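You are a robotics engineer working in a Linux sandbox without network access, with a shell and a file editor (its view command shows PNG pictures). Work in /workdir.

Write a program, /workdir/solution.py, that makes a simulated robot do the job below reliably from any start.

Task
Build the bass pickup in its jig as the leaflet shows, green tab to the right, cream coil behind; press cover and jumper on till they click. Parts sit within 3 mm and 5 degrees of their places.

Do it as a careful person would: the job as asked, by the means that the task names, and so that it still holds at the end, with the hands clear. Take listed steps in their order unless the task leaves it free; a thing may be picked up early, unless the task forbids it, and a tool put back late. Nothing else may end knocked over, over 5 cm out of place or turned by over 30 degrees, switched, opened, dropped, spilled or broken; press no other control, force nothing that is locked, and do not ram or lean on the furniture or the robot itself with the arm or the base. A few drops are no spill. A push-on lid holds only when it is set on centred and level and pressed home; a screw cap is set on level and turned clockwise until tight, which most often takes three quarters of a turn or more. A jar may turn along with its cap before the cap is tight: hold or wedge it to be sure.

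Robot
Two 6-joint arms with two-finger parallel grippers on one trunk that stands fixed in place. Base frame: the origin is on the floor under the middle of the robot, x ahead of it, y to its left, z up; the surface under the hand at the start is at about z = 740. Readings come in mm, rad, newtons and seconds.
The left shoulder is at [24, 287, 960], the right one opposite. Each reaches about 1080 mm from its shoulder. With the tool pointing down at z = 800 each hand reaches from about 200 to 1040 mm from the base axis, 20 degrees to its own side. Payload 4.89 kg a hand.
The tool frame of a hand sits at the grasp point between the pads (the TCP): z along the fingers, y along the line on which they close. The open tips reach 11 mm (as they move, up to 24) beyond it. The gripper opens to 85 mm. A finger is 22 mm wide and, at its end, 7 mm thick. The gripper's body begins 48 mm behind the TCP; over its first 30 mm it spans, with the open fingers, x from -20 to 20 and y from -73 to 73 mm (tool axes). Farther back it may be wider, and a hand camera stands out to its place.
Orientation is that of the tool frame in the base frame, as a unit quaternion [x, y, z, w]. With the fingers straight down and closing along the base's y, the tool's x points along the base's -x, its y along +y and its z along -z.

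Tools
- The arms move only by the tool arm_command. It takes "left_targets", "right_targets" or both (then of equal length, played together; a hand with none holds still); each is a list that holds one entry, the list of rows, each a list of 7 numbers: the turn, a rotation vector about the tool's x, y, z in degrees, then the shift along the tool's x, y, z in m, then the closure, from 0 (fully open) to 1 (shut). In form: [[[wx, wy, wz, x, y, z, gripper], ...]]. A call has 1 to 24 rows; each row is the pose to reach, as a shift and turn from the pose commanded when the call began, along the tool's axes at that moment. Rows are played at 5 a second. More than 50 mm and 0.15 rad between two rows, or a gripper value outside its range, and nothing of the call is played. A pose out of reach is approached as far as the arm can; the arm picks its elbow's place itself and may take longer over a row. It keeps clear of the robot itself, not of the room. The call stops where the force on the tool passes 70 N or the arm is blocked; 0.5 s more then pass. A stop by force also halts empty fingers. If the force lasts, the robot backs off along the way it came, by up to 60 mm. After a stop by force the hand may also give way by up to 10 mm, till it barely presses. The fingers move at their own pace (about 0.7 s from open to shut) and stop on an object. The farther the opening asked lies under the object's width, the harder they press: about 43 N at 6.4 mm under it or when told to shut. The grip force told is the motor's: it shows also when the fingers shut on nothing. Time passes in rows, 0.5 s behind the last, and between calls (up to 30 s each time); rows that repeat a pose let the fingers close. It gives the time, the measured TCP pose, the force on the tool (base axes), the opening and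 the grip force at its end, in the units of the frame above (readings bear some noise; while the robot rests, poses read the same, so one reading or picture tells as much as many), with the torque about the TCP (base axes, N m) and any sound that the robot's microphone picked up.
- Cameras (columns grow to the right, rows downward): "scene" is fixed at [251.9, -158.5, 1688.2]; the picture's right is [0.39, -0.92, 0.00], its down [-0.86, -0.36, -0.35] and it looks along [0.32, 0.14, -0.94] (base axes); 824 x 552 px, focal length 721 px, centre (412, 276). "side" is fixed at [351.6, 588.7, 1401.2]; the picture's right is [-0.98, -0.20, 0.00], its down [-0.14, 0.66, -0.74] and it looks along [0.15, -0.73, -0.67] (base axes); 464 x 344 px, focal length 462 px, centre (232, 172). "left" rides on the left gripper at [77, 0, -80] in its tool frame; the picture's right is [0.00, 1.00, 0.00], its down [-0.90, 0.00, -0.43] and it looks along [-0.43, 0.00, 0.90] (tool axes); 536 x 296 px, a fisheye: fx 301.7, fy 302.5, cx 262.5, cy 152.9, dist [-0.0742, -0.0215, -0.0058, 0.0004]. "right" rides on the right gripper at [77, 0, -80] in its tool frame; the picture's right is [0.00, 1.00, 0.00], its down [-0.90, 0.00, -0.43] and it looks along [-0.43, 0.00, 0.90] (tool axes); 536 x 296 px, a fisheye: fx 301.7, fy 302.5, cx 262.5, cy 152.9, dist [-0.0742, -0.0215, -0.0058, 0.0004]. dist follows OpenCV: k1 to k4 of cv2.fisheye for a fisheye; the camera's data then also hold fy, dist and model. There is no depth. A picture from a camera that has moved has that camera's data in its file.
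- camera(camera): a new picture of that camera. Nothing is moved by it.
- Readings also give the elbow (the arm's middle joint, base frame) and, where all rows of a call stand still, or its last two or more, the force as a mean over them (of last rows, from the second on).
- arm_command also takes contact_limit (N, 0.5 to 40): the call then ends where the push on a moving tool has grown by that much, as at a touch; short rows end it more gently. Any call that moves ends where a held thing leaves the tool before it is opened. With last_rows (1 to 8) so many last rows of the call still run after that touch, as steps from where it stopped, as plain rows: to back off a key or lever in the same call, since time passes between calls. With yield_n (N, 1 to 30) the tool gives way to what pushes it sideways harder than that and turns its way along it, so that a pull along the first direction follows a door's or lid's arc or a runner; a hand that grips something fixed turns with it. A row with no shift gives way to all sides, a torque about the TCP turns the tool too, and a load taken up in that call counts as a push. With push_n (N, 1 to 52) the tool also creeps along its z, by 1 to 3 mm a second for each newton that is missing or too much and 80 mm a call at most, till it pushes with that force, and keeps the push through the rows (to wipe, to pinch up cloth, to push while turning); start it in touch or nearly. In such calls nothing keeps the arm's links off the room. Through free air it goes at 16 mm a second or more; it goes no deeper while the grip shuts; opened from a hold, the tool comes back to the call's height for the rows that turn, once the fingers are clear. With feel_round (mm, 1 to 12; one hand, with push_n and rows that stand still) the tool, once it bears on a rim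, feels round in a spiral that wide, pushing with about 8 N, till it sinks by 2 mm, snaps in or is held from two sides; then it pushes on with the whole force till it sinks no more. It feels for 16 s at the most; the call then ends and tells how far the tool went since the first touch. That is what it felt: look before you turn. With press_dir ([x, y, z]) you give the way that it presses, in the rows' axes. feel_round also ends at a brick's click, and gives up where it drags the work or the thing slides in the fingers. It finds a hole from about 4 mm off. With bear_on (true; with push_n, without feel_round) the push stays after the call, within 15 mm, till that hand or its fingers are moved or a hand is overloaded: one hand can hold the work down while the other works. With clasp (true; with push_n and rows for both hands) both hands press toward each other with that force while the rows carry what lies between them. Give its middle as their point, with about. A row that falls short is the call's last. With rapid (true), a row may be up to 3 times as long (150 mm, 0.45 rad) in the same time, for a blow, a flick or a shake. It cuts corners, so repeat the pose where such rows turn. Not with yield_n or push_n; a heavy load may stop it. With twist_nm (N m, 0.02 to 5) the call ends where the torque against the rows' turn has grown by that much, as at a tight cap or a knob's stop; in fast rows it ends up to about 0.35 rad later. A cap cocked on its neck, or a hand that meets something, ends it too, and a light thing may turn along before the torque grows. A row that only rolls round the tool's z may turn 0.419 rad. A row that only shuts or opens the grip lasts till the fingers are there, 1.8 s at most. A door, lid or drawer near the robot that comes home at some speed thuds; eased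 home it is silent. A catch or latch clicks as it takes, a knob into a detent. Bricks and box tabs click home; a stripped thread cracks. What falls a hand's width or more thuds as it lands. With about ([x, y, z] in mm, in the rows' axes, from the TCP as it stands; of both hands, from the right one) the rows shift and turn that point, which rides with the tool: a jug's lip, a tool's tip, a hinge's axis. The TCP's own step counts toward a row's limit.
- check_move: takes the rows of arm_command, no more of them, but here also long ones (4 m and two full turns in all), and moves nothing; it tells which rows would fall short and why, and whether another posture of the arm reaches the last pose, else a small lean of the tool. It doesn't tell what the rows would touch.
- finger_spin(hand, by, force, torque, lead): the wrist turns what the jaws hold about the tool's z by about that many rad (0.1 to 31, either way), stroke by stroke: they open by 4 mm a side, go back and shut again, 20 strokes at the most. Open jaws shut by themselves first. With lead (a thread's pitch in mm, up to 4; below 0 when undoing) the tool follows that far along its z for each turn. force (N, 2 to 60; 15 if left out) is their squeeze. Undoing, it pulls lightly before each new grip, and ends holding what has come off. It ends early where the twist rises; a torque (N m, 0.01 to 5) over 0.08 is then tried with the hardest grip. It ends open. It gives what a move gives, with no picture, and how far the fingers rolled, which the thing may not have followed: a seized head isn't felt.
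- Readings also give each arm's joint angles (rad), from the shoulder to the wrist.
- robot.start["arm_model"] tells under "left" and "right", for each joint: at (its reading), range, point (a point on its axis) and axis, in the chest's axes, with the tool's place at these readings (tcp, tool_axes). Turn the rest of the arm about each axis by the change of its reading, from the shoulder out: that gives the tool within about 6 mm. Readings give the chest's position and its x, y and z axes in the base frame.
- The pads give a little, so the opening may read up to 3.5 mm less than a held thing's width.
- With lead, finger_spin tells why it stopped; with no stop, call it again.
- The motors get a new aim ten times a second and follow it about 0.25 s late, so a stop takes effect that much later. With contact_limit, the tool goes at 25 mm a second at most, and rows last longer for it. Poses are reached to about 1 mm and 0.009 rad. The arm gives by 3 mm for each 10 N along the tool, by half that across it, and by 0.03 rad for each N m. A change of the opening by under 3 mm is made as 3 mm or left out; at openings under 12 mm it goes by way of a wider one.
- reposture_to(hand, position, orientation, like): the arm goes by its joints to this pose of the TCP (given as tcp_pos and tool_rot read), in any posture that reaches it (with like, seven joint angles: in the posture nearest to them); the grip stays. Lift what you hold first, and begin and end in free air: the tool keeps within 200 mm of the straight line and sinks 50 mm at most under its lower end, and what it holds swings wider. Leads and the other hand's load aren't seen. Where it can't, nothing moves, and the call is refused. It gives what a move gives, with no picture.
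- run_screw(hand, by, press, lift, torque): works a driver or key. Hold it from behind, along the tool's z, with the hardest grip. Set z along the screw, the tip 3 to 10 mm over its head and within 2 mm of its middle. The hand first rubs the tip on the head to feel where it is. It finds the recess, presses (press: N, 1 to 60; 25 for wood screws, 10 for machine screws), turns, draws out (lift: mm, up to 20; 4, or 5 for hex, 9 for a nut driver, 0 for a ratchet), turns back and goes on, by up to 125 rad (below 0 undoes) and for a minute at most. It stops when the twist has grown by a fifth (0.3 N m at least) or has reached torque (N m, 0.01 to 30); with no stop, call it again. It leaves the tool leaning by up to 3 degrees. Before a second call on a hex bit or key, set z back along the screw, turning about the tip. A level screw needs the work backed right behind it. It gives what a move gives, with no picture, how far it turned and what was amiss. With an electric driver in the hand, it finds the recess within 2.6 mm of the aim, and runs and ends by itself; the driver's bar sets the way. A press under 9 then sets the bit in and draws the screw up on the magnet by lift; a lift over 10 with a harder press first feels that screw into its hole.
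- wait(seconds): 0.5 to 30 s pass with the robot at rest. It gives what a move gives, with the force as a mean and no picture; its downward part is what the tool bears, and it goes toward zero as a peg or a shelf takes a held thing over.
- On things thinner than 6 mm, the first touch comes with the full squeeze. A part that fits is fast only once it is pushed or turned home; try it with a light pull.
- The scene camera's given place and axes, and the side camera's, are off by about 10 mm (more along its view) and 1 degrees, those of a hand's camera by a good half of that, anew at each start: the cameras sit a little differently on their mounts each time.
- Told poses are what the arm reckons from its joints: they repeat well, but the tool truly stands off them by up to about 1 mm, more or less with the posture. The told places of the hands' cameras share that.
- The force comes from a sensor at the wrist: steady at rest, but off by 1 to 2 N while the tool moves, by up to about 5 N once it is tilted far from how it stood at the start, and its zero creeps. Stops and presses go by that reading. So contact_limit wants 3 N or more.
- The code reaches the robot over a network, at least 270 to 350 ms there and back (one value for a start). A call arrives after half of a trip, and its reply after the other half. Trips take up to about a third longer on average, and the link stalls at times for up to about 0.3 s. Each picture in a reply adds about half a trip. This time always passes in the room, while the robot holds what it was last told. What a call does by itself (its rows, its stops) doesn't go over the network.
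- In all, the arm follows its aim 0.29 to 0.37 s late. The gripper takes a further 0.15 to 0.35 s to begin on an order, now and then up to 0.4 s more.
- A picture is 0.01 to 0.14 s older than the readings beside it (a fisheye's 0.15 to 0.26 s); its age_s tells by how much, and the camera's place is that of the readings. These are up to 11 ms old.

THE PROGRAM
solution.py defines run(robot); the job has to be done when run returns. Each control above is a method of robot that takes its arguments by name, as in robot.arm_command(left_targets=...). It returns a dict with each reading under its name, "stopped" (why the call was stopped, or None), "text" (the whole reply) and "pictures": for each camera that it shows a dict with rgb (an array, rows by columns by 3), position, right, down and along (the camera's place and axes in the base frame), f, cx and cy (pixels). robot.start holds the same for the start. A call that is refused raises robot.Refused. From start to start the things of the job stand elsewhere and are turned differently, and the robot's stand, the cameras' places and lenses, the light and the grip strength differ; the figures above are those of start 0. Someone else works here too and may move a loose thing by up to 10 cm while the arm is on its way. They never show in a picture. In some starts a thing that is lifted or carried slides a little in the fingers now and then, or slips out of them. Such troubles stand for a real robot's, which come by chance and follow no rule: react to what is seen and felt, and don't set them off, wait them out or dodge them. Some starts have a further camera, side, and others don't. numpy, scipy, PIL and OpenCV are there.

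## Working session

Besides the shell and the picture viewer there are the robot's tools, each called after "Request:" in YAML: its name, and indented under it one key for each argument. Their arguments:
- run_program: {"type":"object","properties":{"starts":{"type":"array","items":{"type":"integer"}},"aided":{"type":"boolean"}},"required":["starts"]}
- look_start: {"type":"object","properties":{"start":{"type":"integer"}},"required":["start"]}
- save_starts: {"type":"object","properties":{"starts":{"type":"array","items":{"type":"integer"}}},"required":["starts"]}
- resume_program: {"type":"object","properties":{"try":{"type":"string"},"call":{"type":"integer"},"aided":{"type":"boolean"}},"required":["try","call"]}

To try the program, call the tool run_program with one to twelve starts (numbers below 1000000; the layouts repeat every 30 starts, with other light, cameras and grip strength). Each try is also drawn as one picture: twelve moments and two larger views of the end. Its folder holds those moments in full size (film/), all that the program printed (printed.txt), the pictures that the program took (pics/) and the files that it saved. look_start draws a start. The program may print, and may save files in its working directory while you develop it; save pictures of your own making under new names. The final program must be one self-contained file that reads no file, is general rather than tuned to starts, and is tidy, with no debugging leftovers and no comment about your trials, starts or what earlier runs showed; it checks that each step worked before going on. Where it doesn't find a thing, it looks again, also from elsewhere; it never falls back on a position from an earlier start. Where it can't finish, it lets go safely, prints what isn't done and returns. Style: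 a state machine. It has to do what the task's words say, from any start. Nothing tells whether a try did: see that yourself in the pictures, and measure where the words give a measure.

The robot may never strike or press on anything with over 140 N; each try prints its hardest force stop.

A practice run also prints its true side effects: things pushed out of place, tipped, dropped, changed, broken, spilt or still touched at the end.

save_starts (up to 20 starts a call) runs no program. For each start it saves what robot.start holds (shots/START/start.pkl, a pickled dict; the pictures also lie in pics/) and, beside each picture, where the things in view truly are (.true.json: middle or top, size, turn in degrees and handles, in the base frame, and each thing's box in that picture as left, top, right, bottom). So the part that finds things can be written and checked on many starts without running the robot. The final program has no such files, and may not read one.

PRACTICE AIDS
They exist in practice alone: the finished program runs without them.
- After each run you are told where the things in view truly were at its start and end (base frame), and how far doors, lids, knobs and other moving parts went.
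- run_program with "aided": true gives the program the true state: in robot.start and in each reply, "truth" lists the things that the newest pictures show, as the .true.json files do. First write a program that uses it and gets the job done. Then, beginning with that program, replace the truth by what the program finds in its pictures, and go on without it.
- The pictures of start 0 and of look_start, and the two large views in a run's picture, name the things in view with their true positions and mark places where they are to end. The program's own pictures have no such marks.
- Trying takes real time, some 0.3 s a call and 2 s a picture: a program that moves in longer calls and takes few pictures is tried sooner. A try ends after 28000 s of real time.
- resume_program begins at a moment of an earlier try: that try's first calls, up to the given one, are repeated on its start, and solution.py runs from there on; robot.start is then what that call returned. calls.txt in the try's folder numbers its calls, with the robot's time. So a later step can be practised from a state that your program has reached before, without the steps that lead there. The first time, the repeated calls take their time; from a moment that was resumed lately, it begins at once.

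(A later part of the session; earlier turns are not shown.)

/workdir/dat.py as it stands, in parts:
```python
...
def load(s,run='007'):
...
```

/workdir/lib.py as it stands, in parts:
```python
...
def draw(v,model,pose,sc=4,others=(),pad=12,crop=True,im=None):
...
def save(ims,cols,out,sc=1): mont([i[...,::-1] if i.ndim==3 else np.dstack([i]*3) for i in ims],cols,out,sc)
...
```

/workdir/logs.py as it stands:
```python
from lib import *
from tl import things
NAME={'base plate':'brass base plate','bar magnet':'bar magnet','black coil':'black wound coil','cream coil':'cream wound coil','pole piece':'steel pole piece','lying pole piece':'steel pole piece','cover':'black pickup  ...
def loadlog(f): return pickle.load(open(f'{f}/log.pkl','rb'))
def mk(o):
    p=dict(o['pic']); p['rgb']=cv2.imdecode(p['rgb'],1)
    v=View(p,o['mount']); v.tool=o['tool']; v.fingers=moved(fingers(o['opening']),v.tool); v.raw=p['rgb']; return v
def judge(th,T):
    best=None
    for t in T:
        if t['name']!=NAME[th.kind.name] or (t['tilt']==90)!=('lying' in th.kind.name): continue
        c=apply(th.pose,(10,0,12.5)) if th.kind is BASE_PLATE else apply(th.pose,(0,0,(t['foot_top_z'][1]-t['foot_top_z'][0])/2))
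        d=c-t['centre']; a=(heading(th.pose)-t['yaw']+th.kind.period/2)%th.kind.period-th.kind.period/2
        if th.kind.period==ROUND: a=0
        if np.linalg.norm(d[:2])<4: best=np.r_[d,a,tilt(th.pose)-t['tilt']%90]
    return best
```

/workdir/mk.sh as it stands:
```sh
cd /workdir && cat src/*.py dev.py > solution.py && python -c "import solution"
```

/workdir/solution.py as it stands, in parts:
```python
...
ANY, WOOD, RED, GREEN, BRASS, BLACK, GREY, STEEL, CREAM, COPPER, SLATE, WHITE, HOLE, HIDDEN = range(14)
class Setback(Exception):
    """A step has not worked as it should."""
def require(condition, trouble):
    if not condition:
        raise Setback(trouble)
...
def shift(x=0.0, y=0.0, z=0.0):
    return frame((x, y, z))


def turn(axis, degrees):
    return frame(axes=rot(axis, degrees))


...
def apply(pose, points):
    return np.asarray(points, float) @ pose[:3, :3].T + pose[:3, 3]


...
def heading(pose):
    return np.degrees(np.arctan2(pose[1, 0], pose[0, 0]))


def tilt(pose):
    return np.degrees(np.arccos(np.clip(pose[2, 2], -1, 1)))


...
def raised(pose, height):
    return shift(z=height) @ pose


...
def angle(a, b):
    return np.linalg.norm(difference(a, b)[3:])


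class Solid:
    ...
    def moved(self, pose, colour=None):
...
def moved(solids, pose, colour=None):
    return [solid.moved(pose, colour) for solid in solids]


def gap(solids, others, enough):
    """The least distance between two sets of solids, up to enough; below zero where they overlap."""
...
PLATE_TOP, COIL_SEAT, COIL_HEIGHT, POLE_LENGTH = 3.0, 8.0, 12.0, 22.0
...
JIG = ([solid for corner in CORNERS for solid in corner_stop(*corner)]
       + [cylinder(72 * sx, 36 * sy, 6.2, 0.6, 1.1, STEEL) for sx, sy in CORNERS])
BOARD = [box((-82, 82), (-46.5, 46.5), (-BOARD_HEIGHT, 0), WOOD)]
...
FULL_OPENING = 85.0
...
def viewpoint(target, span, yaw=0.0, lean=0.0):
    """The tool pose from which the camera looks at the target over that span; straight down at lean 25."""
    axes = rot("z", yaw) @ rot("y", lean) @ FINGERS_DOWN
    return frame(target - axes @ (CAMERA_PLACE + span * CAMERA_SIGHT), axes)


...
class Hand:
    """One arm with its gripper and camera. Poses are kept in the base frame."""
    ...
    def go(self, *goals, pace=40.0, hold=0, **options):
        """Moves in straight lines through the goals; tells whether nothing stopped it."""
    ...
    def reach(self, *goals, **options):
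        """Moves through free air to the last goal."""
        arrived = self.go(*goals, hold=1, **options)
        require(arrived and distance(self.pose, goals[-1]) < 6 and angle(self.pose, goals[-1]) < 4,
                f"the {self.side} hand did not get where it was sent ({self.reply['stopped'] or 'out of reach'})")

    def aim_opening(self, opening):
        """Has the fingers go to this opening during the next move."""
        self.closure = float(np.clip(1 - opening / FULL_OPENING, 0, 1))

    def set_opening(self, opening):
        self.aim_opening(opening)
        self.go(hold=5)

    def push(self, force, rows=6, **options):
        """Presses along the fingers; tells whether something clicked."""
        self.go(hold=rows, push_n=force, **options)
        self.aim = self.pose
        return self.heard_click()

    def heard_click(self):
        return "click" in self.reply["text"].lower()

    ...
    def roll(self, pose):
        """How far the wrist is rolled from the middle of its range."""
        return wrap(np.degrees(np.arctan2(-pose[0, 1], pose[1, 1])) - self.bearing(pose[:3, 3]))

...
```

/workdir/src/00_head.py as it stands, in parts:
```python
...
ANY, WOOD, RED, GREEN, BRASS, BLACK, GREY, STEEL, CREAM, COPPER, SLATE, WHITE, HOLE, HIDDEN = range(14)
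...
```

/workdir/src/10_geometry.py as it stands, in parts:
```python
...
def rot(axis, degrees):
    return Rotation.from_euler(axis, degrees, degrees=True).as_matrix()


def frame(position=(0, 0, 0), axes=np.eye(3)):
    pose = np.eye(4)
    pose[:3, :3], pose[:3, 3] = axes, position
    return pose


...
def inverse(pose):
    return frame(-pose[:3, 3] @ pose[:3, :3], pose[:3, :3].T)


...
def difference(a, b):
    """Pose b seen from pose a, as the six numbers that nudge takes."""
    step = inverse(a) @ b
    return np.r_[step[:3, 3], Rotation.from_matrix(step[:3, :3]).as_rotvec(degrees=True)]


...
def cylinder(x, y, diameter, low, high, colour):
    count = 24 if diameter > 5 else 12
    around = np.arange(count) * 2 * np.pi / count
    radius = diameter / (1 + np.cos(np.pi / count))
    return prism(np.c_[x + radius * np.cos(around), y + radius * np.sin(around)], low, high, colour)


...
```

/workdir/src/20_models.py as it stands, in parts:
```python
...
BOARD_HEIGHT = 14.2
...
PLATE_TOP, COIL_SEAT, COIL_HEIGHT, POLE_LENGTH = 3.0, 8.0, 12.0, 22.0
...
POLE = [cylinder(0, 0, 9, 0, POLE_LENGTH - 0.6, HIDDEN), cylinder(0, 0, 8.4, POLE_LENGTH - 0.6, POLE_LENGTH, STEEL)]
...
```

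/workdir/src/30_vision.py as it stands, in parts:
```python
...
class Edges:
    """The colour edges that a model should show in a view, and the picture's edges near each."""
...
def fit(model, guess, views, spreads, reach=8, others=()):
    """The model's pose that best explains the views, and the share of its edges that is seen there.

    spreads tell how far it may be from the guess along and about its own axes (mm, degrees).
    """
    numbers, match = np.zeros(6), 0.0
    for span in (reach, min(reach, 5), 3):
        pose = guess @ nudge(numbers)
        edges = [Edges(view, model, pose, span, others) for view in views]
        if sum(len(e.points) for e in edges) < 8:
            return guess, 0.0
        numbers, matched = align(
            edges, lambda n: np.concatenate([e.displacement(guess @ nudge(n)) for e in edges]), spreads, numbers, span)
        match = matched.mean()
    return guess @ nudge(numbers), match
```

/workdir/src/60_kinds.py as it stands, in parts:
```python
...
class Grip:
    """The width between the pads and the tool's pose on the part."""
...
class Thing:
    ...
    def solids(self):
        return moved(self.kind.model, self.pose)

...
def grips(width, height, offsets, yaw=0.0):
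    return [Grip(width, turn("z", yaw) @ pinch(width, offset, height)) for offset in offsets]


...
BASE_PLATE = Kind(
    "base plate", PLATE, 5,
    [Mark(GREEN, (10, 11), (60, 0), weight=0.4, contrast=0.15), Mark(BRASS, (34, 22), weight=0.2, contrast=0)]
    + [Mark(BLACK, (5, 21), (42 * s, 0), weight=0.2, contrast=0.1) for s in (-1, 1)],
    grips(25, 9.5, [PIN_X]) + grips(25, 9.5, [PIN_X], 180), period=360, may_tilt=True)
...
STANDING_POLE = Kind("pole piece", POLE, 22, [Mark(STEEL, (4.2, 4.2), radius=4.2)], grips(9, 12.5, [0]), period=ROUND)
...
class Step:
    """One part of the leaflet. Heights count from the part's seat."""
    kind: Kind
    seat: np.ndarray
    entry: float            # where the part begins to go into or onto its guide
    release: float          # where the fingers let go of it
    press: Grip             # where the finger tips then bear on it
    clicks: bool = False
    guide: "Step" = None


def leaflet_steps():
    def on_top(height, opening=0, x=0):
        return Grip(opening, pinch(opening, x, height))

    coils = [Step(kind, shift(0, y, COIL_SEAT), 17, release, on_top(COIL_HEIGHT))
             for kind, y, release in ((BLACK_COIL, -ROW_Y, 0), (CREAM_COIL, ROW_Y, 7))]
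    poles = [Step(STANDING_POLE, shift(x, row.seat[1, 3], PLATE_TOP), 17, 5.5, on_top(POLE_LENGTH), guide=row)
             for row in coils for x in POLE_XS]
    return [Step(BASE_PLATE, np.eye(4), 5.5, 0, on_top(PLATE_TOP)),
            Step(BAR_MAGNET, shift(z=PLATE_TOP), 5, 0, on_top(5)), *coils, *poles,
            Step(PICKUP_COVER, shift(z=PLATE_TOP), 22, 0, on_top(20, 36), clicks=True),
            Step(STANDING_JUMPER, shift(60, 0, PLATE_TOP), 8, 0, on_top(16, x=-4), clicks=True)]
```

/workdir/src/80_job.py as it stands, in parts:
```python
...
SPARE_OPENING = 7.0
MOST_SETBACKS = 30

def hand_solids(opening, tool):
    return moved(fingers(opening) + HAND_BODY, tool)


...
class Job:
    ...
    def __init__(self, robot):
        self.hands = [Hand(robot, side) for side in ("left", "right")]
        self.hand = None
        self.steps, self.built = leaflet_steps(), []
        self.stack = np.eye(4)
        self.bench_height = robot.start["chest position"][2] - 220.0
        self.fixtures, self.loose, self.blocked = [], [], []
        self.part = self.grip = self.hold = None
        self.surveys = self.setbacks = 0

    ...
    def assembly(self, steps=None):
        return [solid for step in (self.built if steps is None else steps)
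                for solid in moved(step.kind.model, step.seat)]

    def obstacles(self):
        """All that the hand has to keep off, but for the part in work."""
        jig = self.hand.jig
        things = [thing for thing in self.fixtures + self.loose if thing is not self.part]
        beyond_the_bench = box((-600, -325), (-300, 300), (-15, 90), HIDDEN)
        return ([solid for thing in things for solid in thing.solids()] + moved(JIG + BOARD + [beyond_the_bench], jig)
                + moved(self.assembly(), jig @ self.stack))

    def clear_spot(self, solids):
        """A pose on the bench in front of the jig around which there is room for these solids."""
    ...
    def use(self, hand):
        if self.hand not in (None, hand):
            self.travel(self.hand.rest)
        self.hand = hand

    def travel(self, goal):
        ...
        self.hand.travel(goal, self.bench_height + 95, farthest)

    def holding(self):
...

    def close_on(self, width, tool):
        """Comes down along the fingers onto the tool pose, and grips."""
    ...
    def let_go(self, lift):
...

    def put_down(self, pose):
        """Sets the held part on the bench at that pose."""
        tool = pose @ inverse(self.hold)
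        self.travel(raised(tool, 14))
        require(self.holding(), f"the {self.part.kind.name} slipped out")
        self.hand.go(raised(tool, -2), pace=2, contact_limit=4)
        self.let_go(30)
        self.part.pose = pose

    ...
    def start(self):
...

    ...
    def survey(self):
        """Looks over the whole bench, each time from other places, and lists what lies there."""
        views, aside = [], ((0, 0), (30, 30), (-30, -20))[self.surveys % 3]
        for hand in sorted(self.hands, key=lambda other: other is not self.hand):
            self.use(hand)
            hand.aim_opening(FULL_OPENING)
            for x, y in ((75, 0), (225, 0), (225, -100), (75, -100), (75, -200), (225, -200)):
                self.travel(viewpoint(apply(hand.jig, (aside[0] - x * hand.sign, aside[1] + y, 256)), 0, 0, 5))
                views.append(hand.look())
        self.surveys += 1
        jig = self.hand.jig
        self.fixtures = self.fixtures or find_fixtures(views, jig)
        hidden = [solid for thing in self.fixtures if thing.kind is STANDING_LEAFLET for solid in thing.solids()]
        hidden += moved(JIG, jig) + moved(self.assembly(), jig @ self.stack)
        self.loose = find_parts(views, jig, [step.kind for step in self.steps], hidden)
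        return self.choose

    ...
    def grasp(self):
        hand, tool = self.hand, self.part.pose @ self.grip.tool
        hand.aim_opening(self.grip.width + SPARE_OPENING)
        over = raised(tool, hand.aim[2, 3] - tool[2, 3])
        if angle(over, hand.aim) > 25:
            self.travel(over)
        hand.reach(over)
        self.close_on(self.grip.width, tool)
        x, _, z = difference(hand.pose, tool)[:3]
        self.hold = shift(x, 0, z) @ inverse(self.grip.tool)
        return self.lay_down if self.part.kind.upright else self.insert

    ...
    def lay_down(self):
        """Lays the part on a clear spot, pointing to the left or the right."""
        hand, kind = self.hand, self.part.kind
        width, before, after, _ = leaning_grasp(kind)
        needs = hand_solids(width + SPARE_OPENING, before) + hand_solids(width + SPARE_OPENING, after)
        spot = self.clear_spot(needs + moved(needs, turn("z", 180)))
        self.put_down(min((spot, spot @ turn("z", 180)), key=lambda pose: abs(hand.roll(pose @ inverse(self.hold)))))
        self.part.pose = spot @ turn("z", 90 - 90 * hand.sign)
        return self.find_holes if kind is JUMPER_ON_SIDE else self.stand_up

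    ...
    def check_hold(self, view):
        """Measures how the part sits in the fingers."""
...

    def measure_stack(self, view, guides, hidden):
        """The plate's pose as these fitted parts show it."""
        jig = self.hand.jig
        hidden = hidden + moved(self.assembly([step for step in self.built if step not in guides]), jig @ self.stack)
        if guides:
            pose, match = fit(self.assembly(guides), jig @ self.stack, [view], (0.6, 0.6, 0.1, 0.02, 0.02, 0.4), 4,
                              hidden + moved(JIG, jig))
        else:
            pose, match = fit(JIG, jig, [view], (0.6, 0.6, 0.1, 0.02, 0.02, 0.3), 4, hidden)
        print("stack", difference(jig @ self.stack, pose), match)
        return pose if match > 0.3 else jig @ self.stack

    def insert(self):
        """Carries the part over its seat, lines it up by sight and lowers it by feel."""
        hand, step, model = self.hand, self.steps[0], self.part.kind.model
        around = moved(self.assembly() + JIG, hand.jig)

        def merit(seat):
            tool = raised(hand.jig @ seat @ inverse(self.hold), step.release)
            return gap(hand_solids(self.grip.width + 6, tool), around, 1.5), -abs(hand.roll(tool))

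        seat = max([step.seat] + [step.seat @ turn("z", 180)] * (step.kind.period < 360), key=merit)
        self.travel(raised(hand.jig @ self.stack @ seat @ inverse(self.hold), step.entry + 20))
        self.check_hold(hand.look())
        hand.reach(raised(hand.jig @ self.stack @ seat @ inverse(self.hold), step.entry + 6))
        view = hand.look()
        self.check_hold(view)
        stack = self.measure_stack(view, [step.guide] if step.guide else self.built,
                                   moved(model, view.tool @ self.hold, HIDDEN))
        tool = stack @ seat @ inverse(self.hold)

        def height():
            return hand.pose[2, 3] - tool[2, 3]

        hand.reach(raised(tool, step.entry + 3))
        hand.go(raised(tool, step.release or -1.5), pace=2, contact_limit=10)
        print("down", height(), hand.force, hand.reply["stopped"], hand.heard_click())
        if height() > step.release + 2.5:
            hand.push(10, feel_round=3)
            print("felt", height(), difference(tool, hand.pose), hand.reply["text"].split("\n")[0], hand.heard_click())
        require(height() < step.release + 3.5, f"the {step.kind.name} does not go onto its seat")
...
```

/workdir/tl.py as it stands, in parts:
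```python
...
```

View /workdir/v/a.png

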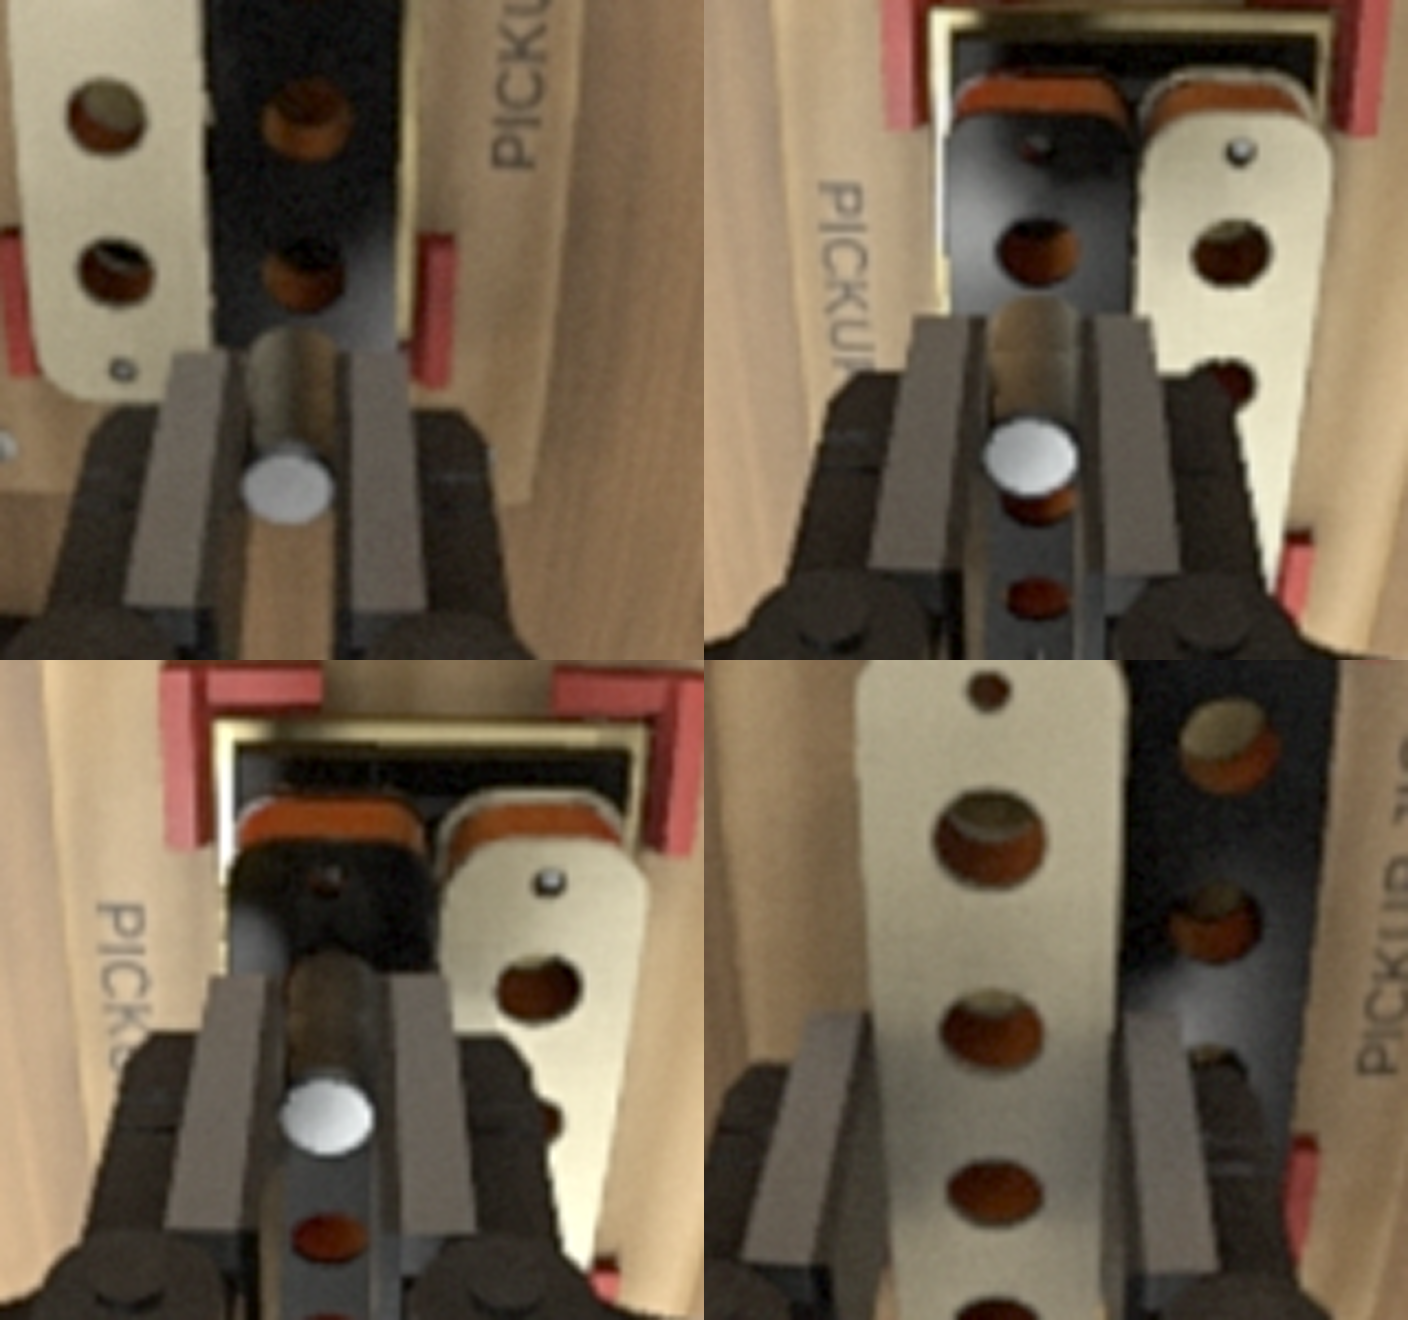

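```bash
cd /workdir && cat > t15.py <<'E'
from logs import *
L=loadlog('runs/012_start16')
P2=[cylinder(0, 0, 9, 0, POLE_LENGTH - 0.6, ANY), cylinder(0, 0, 8.4, POLE_LENGTH - 0.6, POLE_LENGTH, STEEL)]
P3=[cylinder(0, 0, 8.4, POLE_LENGTH - 0.1, POLE_LENGTH, STEEL)]
P4=[cylinder(0, 0, 9, POLE_LENGTH - 0.3, POLE_LENGTH-0.2, STEEL)]
hold=inverse(STANDING_POLE.grips[0].tool)
ims=[]
for i,o in enumerate(L):
    if o['tags'][0]=='insert' and 9<o['opening']<10.5:
        v=mk(o); g=v.tool@hold
        r=[]
        for M in (POLE,P2,P3,P4):
            p,m=fit(M,g,[v],(1.5,0.4,0.2,0.3,0.2,0.01),5); r.append(np.r_[difference(g,p)[:2],m,len(Edges(v,M,p,3).points)])
            if M is P3 or M is P4: ims.append(draw(v,M,p,8,pad=10))
        print(i,o['side'],*r)
save(ims,6,'v/a.png')
for i,o in enumerate(L):
    if o['tags'][0]=='look_closely' and L[i-1]['tags'][0]=='look_closely' and 22<o['opening']<24.5:
        vs=[mk(L[i-1]),mk(o)]; g=frame((*o['tool'][:2,3],o['jig'][2,3]-BOARD_HEIGHT),rot('z',0))
        r=[]
        for M in (POLE,P2,P3,P4):
            p,m=fit(M,g,vs,(4,4,5,0.02,0.02,0.01),9); r.append(np.r_[difference(g,p)[:3],m])
        print(i,o['side'],*r)
E
python t15.py; ls -la --time-style=full-iso runs/012_start16 | head -5
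```

```text
48 right [0. 0. 0. 8.] [ 0.79 -0.46  0.55 25.  ] [ 0.9  -0.48  0.68 36.  ] [ 0.57 -0.32  0.57 32.  ]
63 left [ 0.63 -0.18  0.9   8.  ] [ 0.79 -0.34  0.71 19.  ] [ 0.74 -0.34  0.83 32.  ] [ 0.59 -0.17  0.61 28.  ]
64 left [ 0.58 -0.14  0.67  8.  ] [ 0.77 -0.32  0.59 19.  ] [ 0.73 -0.33  0.66 32.  ] [ 0.52 -0.18  0.46 28.  ]
79 right [0. 0. 0. 7.] [ 0.77 -0.38  0.59 25.  ] [ 0.82 -0.37  0.69 36.  ] [ 0.56 -0.12  0.56 28.  ]
94 left [ 0.32 -0.07  0.95  8.  ] [ 0.28 -0.09  0.48 20.  ] [ 0.29 -0.15  0.45 36.  ] [ 0.13 -0.03  0.56 32.  ]
95 left [ 0.38 -0.05  0.82  8.  ] [ 0.35 -0.13  0.36 20.  ] [ 0.41 -0.01  0.39 36.  ] [ 0.2   0.06  0.45 32.  ]
47 right [ 0.14 -0.27 -0.38  0.98] [ 0.23 -0.66  0.03  0.87] [ 0.25 -0.83  0.49  0.84] [-0.19 -0.86 -0.03  0.75]
62 left [-0.58 -0.44  0.59  0.98] [-0.62 -0.86 -0.04  0.82] [-0.61 -0.67  0.23  0.83] [-0.98 -0.62  0.14  0.8 ]
78 right [-0.35 -0.53 -0.6   0.99] [-0.28 -1.6   0.76  0.89] [-0.33 -1.68  1.12  0.86] [-0.21 -1.47  0.1   0.82]
93 left [-0.06 -0.09 -0.02  0.98] [-0.22 -0.57 -0.74  0.9 ] [-0.11 -0.46 -0.54  0.91] [-0.33 -0.03 -0.26  0.75]
total 26108
drwxr-xr-x  4 agent agent     4096 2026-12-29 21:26:17.505285482 +0000 .
drwxr-xr-x 24 agent agent     4096 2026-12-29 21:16:37.349261012 +0000 ..
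-rw-r--r--  1 agent agent     6223 1970-01-01 00:00:00.000000000 +0000 calls.txt
-rw-r--r--  1 agent agent     3546 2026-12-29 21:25:37.323859715 +0000 dev.txt
```

View /workdir/v/a.png

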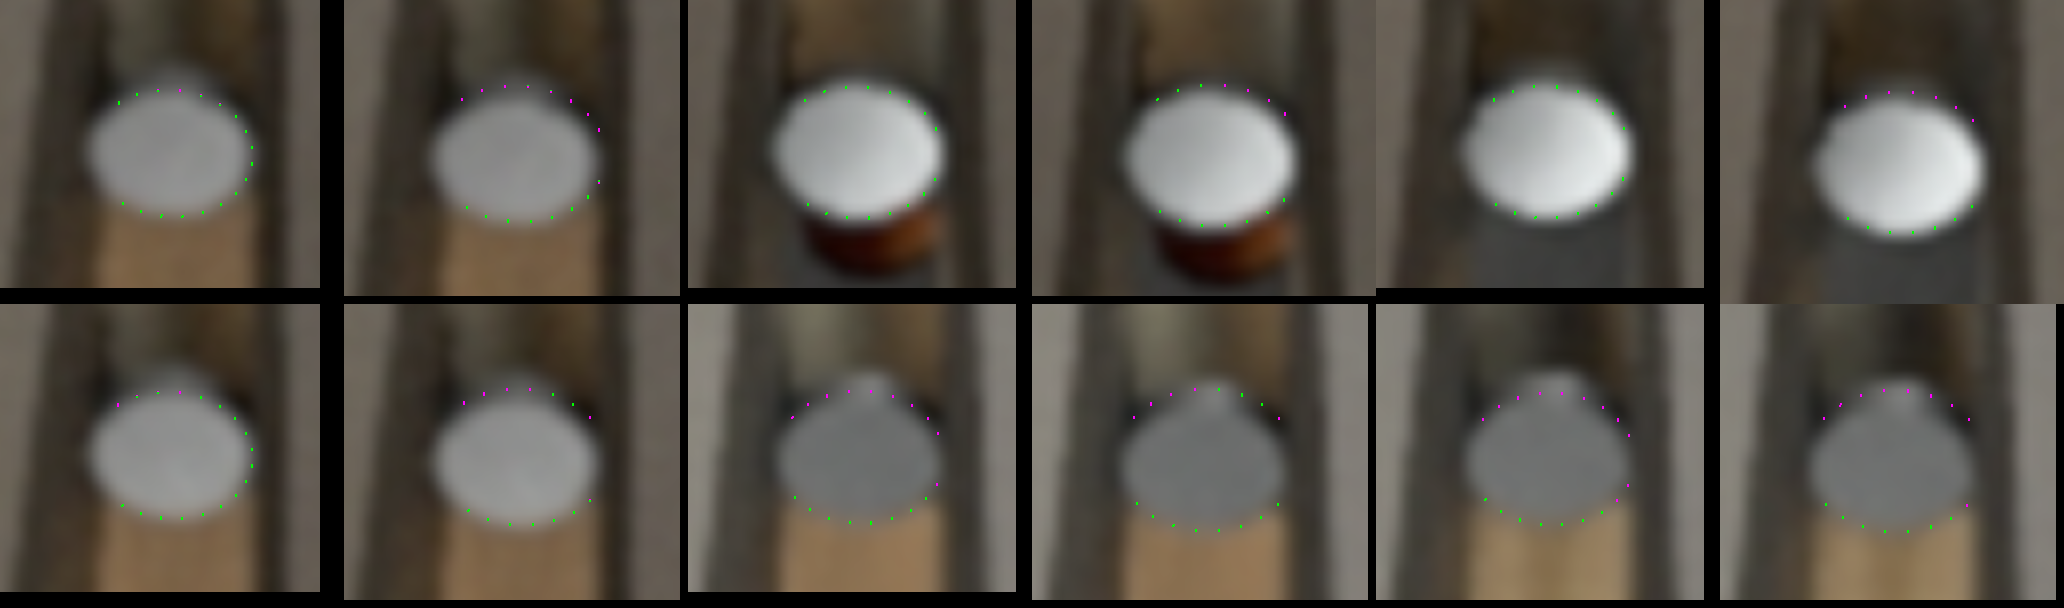

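```bash
cd /workdir && python - <<'E'
s=open('src/30_vision.py').read()
s=s.replace("if sum(len(e.points) for e in edges) < 8:","if sum(len(e.points) for e in edges) < 4:")
open('src/30_vision.py','w').write(s)

s=open('src/80_job.py').read()
s=s.replace("        self.stack = np.eye(4)\n","")
s=s.replace("""        return ([solid for thing in things for solid in thing.solids()] + moved(JIG + BOARD + [beyond_the_bench], jig)
                + moved(self.assembly(), jig @ self.stack))""","""        return ([solid for thing in things for solid in thing.solids()]
                + moved(JIG + BOARD + self.assembly() + [beyond_the_bench], jig))""")
s=s.replace("hidden += moved(JIG, jig) + moved(self.assembly(), jig @ self.stack)","hidden += moved(JIG + self.assembly(), jig)")
a=s.index("    def measure_stack(")
s=s[:a]+'''    def measure_stack(self, view, guides, hidden):
        """The plate's pose as these fitted parts show it, or the jig's while it is empty."""
        jig = self.hand.jig
        hidden = hidden + moved(self.assembly([step for step in self.built if step not in guides]), jig)
        if guides:
            hidden += moved(JIG, jig)
        pose, match = fit(self.assembly(guides) or JIG, jig, [view], (0.6, 0.6, 0.1, 0.02, 0.02, 0.4), 4, hidden)
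        print("stack", difference(jig, pose), match)
        return pose if match > 0.3 else jig

    def line_up(self):
        """Carries the part over its seat, and finds by sight the tool pose at which it is home."""
        hand, step, model = self.hand, self.steps[0], self.part.kind.model
        around = moved(self.assembly() + JIG, hand.jig)

        def merit(seat):
            tool = raised(hand.jig @ seat @ inverse(self.hold), step.release)
            return gap(hand_solids(self.grip.width + 6, tool), around, 1.5), -abs(hand.roll(tool))

        seat = max([step.seat] + [step.seat @ turn("z", 180)] * (step.kind.period < 360), key=merit)
        self.travel(raised(hand.jig @ seat @ inverse(self.hold), step.entry + 20))
        self.check_hold(hand.look())
        hand.reach(raised(hand.jig @ seat @ inverse(self.hold), step.entry + 6))
        view = hand.look()
        self.check_hold(view)
        guides = [step.guide] if step.guide else self.built
        self.home = self.measure_stack(view, guides, moved(model, view.tool @ self.hold, HIDDEN)) @ seat @ inverse(self.hold)
        return self.insert

    def insert(self):
        """Lowers the part; where it catches on an edge, feels round for the way in."""
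        hand, step = self.hand, self.steps[0]

        def shortfall():
            return hand.pose[2, 3] - self.home[2, 3] - step.release

        hand.reach(raised(self.home, step.entry + 3))
        print("over", difference(self.home, hand.pose))
        hand.go(raised(self.home, step.release or -1.5), pace=2, contact_limit=8)
        print("down", shortfall(), difference(self.home, hand.pose), hand.force, hand.reply[hand.side + "_moment"], hand.reply["stopped"])
        for radius in (2, 4):
            if shortfall() > step.play:
                hand.push(10, feel_round=radius)
                print("felt", shortfall(), difference(self.home, hand.pose), hand.force, hand.reply["text"])
        require(shortfall() <= step.play, f"the {step.kind.name} does not go onto its seat")
        self.home = hand.pose
        self.let_go(22)
        return self.press

    def press(self):
        """Presses the part home with the finger tips, and feels that it is at its height."""
        hand, step = self.hand, self.steps[0]
        tool = min((hand.jig @ step.seat @ turn("z", degrees) @ step.press.tool for degrees in (0, 180)),
                   key=lambda pose: angle(pose, hand.aim))

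        def height():
            return hand.pose[2, 3] - tool[2, 3]

        hand.set_opening(step.press.width)
        hand.reach(raised(tool, hand.aim[2, 3] - tool[2, 3]))
        hand.go(raised(tool, -4), pace=2, contact_limit=5)
        print("touch", height(), hand.force, hand.heard_click())
        clicked = hand.heard_click()
        for force in (15, 25, 35, 45, 52) * step.clicks:
            if not clicked:
                clicked = hand.push(force)
                print("push", force, height(), hand.force, clicked)
        if step.clicks: print(hand.reply["text"])
        reached = height()
        hand.reach(raised(tool, reached + 22), pace=15)
        require(reached > -2, f"the {step.kind.name} is not on its seat")
        if reached > 1.5:
            return self.take_back
        self.built.append(self.steps.pop(0))
        self.loose.remove(self.part)
        self.setbacks, self.blocked = 0, []
        return self.choose

    def take_back(self):
        """Grips a part that has not gone home again, so that it can be fitted anew."""
        hand = self.hand
        hand.set_opening(self.grip.width + SPARE_OPENING)
        hand.reach(raised(self.home, hand.aim[2, 3] - self.home[2, 3]))
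        self.close_on(self.grip.width, self.home)
        self.hold = inverse(self.grip.tool)
        raise Setback(f"the {self.part.kind.name} does not go home")

    # ---- states: the end, and setbacks

    def finish(self):
        self.hand.aim_opening(FULL_OPENING)
        self.travel(viewpoint(apply(self.hand.jig, (0, 0, 20)), 160, -90 * self.hand.sign))
        self.hand.look()
        self.use(None)
        print("The pickup is built.")

    def recover(self):
        """Gets the hand free and clear; a part that it still holds is set down."""
        hand = self.hand
        hand.go(hand.aim @ shift(z=-30), pace=15)
        if self.holding():
            needs = self.part.kind.model + hand_solids(hand.opening + 6, inverse(self.hold))
            self.put_down(self.clear_spot(needs + moved(needs, turn("z", 180))))
        self.hold = None
        if self.setbacks >= MOST_SETBACKS:
            return self.give_up
        return self.survey if all(hand.jig is not None for hand in self.hands) else self.calibrate

    def give_up(self):
        self.use(None)
        print("Not done:", ", ".join(step.kind.name for step in self.steps))


def run(robot):
    job = Job(robot)
    state = job.start
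    while state:
        try:
            state = state()
        except (Setback, robot.Refused) as trouble:
            print("Setback:", trouble)
            job.setbacks += 1
            state = job.recover if job.setbacks < MOST_SETBACKS + 2 else None
'''
s=s.replace("MOST_SETBACKS = 30","MOST_SETBACKS = 3")
s=s.replace("self.part = self.grip = self.hold = None","self.part = self.grip = self.hold = self.home = None")
s=s.replace("return self.lay_down if self.part.kind.upright else self.insert","return self.lay_down if self.part.kind.upright else self.line_up")
s=s.replace('''    def put_down(self, pose):
        """Sets the held part on the bench at that pose."""
        tool = pose @ inverse(self.hold)
''','''    def put_down(self, spot):
        """Sets the held part on the bench at that spot, either way round."""
        pose = min((spot, spot @ turn("z", 180)), key=lambda pose: abs(self.hand.roll(pose @ inverse(self.hold))))
        tool = pose @ inverse(self.hold)
''')
s=s.replace('''        self.put_down(min((spot, spot @ turn("z", 180)), key=lambda pose: abs(hand.roll(pose @ inverse(self.hold)))))
        self.part.pose = spot @''','''        self.put_down(spot)
        self.part.pose = spot @''')
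open('src/80_job.py','w').write(s)

s=open('src/60_kinds.py').read()
s=s.replace("""    clicks: bool = False
    guide""","""    play: float = 1.3       # how far short of the release it may come to a stop
    clicks: bool = False
    guide""")
s=s.replace("Step(BASE_PLATE, np.eye(4), 5.5, 0, on_top(PLATE_TOP))","Step(BASE_PLATE, np.eye(4), 5.5, 0, on_top(PLATE_TOP), 1.8)")
s=s.replace("on_top(20, 36), clicks=True)","on_top(20, 36), 3, clicks=True)").replace("on_top(16, x=-4), clicks=True)","on_top(16, x=-4), 3, clicks=True)")
open('src/60_kinds.py','w').write(s)
E
cat > dev.py <<'E'
import pickle,os,base64
np.set_printoptions(suppress=True,precision=2,linewidth=170)
def P(T): return np.r_[T[:3,3],heading(T),tilt(T)]
LOG=[]; STATES=[]
RESUME=None
#RESUME#
_look=Hand.look
def look(self):
    import sys
    v=_look(self); got=self.robot.last
    p=dict(got['pictures'][self.side]); p['rgb']=cv2.imencode('.png',p['rgb'])[1]
    f=sys._getframe(1); tags=[]
    while f and len(tags)<3: tags.append(f.f_code.co_name); f=f.f_back
    j=JOB[0]
    LOG.append(dict(tags=tags,side=self.side,pic=p,tool=v.tool,opening=self.opening,mount=self.mount,jig=self.jig,truth=got.get('truth'),
        kind=j.part and j.part.kind.name,pose=j.part and j.part.pose,hold=j.hold,built=len(j.built)))
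    print('   look',len(LOG)-1)
    return v
Hand.look=look
JOB=[]
class Counting:
    def __init__(s,robot): s.r=robot; s.n=0; s.start=robot.start; s.Refused=robot.Refused; s.last=robot.start
    def __getattr__(s,name):
        def call(**k):
            s.n+=1; s.last=getattr(s.r,name)(**k)
            for l in s.last['text'].split('\n'):
                if 'sound' in l.lower() or 'heard' in l.lower(): print('   ~',l)
            return s.last
        return call
KINDS={k.name:k for k in list(globals().values()) if isinstance(k,Kind)}
def snap(j):
    th=lambda t:(t.kind.name,t.pose,t.quality)
    return dict(hands=[{k:v for k,v in h.__dict__.items() if k not in('robot','reply')} for h in j.hands],hand=j.hand and j.hands.index(j.hand),
      built=len(j.built),bench=j.bench_height,fixtures=[th(t) for t in j.fixtures],loose=[th(t) for t in j.loose],
      part=j.loose.index(j.part) if j.part in j.loose else None,grip=j.grip and (j.grip.width,j.grip.tool),hold=j.hold,home=j.home,surveys=j.surveys)
def restore(robot,d):
    j=Job.__new__(Job); r=Counting(robot)
    class Fake: pass
    hs=[]
    for x in d['hands']:
        h=Hand.__new__(Hand); h.__dict__.update(x); h.robot=r; h.reply=robot.start; hs.append(h)
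    g=globals(); H=g['Hand']; it=iter(hs); g['Hand']=lambda *a: next(it)
    r.start=dict(robot.start); r.start.setdefault('chest position',[0,0,960])
    j=_Job(r); g['Hand']=H
    th=lambda t:Thing(KINDS[t[0]],t[1],t[2])
    j.hand=None if d['hand'] is None else j.hands[d['hand']]; j.built,j.steps=j.steps[:d['built']],j.steps[d['built']:]
    j.bench_height=d['bench']; j.fixtures=[th(t) for t in d['fixtures']]; j.loose=[th(t) for t in d['loose']]
    j.part=None if d['part'] is None else j.loose[d['part']]; j.grip=d['grip'] and Grip(*d['grip']); j.hold=d['hold']; j.home=d['home']; j.surveys=d['surveys']
    r.n=d['calls']
    return j
_Job=Job
STATE_NAMES='start calibrate survey choose approach grasp lay_down find_holes stand_up line_up insert press take_back inspect finish recover give_up'.split()
def _wrap(name):
    f=getattr(_Job,name)
    def g(self):
        r=self.hands[0].robot
        print('--',name,self.part and self.part.kind.name,self.hand and self.hand.side,'call',r.n,'t',int(r.last.get('clock',0)))
        STATES.append(dict(snap(self),state=name,calls=r.n))
        return f(self)
    setattr(_Job,name,g)
for _n in STATE_NAMES:
    if hasattr(_Job,_n): _wrap(_n)
def Job(robot):
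    if RESUME:
        d=pickle.loads(base64.b64decode(RESUME)); j=restore(robot,d); j.start=getattr(j,d['state'])
    else: j=_Job(Counting(robot))
    JOB.append(j); return j
_run=run
def run(robot):
    import builtins,io,traceback
    out=io.StringIO(); pr=builtins.print
    def p(*a): pr(*[f'{x:.2f}' if isinstance(x,(float,np.floating)) else x for x in a],file=out)
    globals()['print']=p
    try: _run(robot)
    except Exception: out.write(traceback.format_exc())
    finally:
        pickle.dump(LOG,open('log.pkl','wb')); pickle.dump(STATES,open('states.pkl','wb')); open('dev.txt','w').write(out.getvalue())
        pr('\n'.join([l[:110] for l in out.getvalue().split('\n') if l.startswith(('Setback','The ','Not ','Trace')) or 'Error' in l][-8:]))
E
cat > rs.py <<'E'
import sys,pickle,base64,os
os.system('sh mk.sh')
S=pickle.load(open(sys.argv[1]+'/states.pkl','rb'))
d=[x for x in S if x['calls']==int(sys.argv[2]) and (len(sys.argv)<4 or x['state']==sys.argv[3])][0]
s=open('solution.py').read().replace('#RESUME#','RESUME=%r'%base64.b64encode(pickle.dumps(d)))
open('solution.py','w').write(s); print(d['state'],d['calls'])
E
sh mk.sh; python -c "import solution"
```

```text
(no output)
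```

Request:
run_program:
  starts: [16,3]
  aided: true

```text
start 16: the program ran to its end; ended at 708 s after 374 calls; force stops 0; side effects: none; picture: runs/013_start16/film.png
truly, at the start (base frame, mm): brass base plate middle [557.0, 188.0, 763.0], turned -90.0 degrees; bar magnet middle [491.0, 196.0, 753.0], turned -90.0 degrees; cream wound coil middle [641.0, -132.0, 746.0], turned 114.0 degrees; black wound coil middle [576.0, -184.0, 746.0], turned -99.0 degrees; steel pole piece middle [378.0, 26.0, 751.0], turned -70.0 degrees; steel pole piece middle [505.0, -136.0, 751.0], turned -5.0 degrees; steel pole piece middle [649.0, 84.0, 751.0], turned -142.0 degrees; steel pole piece middle [540.0, -81.0, 751.0], turned -171.0 degrees; steel pole piece middle [450.0, -205.0, 751.0], turned -6.0 degrees; steel pole piece middle [392.0, 201.0, 751.0], turned -163.0 degrees; steel pole piece middle [494.0, 124.0, 751.0], turned -5.0 degrees; steel pole piece middle [509.0, -262.0, 751.0], turned -52.0 degrees; black pickup cover middle [644.0, 181.0, 750.0], turned 88.0 degrees; red jumper middle [626.0, -245.0, 746.0], turned 21.0 degrees; pickup leaflet middle [796.0, 10.0, 873.0], turned -90.0 degrees; white polish bottle middle [449.0, 373.0, 788.0], turned -90.0 degrees
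truly, at the end (base frame, mm): brass base plate middle [585.0, 0.0, 766.0], turned -90.0 degrees; bar magnet middle [585.0, 10.0, 759.0], turned -90.0 degrees; cream wound coil middle [595.0, 10.0, 768.0], turned 90.0 degrees; black wound coil middle [574.0, 10.0, 768.0], turned -90.0 degrees; steel pole piece middle [595.0, 38.0, 768.0], turned -30.0 degrees; steel pole piece middle [574.0, 0.0, 768.0], turned -30.0 degrees; steel pole piece middle [595.0, 19.0, 768.0], turned 117.0 degrees; steel pole piece middle [595.0, -18.0, 768.0], turned 32.0 degrees; steel pole piece middle [574.0, 19.0, 768.0], turned -30.0 degrees; steel pole piece middle [574.0, -18.0, 768.0], turned -149.0 degrees; steel pole piece middle [595.0, 0.0, 768.0], turned 0.0 degrees; steel pole piece middle [574.0, 38.0, 768.0], turned -63.0 degrees; black pickup cover middle [585.0, 10.0, 767.0], turned 90.0 degrees; red jumper middle [626.0, -245.0, 746.0], turned 21.0 degrees; brass bush middle [411.0, -520.0, 757.0], turned -90.0 degrees; brass bush middle [411.0, -470.0, 757.0], turned -90.0 degrees
Setback: the left hand did not get where it was sent (stopped in row 3 (left hand): the held thing left the to
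Setback: no cover is in view
Setback: no cover is in view
Not done: cover, jumper

start 3: the program ran to its end; ended at 830 s after 422 calls; force stops 0; side effects: none; picture: runs/013_start3/film.png
truly, at the start (base frame, mm): brass base plate middle [608.0, 141.0, 763.0], turned -90.0 degrees; bar magnet middle [550.0, 150.0, 753.0], turned -98.0 degrees; cream wound coil middle [687.0, -246.0, 746.0], turned -93.0 degrees; black wound coil middle [614.0, -213.0, 746.0], turned -80.0 degrees; steel pole piece middle [490.0, -305.0, 751.0], turned -143.0 degrees; steel pole piece middle [670.0, -177.0, 751.0], turned 35.0 degrees; steel pole piece middle [533.0, -36.0, 751.0], turned 8.0 degrees; steel pole piece middle [551.0, -264.0, 751.0], turned -16.0 degrees; steel pole piece middle [562.0, -68.0, 751.0], turned -120.0 degrees; steel pole piece middle [518.0, 218.0, 751.0], turned 62.0 degrees; steel pole piece middle [423.0, -201.0, 751.0], turned 179.0 degrees; steel pole piece middle [490.0, 169.0, 751.0], turned -152.0 degrees; black pickup cover middle [805.0, 177.0, 750.0], turned -73.0 degrees; red jumper middle [551.0, -3.0, 746.0], turned 140.0 degrees; blue wax stick middle [557.0, 317.0, 771.0], turned -90.0 degrees; black paste jar middle [611.0, 323.0, 761.0], turned -90.0 degrees
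truly, at the end (base frame, mm): brass base plate middle [635.0, -50.0, 766.0], turned -90.0 degrees; bar magnet middle [635.0, -40.0, 759.0], turned -90.0 degrees; cream wound coil middle [647.0, -40.0, 768.0], turned -90.0 degrees; black wound coil middle [624.0, -41.0, 768.0], turned -90.0 degrees; steel pole piece middle [520.0, -61.0, 751.0], turned -144.0 degrees; steel pole piece middle [670.0, -177.0, 751.0], turned 35.0 degrees; steel pole piece middle [550.0, -40.0, 751.0], turned 8.0 degrees; steel pole piece middle [535.0, -101.0, 751.0], turned -16.0 degrees; steel pole piece middle [520.0, 18.0, 751.0], turned -150.0 degrees; steel pole piece middle [624.0, -50.0, 768.0], turned 141.0 degrees; steel pole piece middle [624.0, -12.0, 768.0], turned -19.0 degrees; steel pole piece middle [624.0, -31.0, 768.0], turned -140.0 degrees; black pickup cover middle [805.0, 177.0, 750.0], turned -73.0 degrees; red jumper middle [551.0, -3.0, 746.0], turned 140.0 degrees; walnut care case middle [447.0, 474.0, 764.0], turned -90.0 degrees; brass bush middle [461.0, -520.0, 757.0], turned -90.0 degrees
Setback: the bar magnet does not go home
Setback: the fingers did not get the cream coil
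Setback: the pole piece has shifted in the fingers
Setback: the pole piece has shifted in the fingers
Setback: the pole piece has shifted in the fingers
Setback: the pole piece has shifted in the fingers
Not done: pole piece, pole piece, pole piece, pole piece, pole piece, cover, jumper
```

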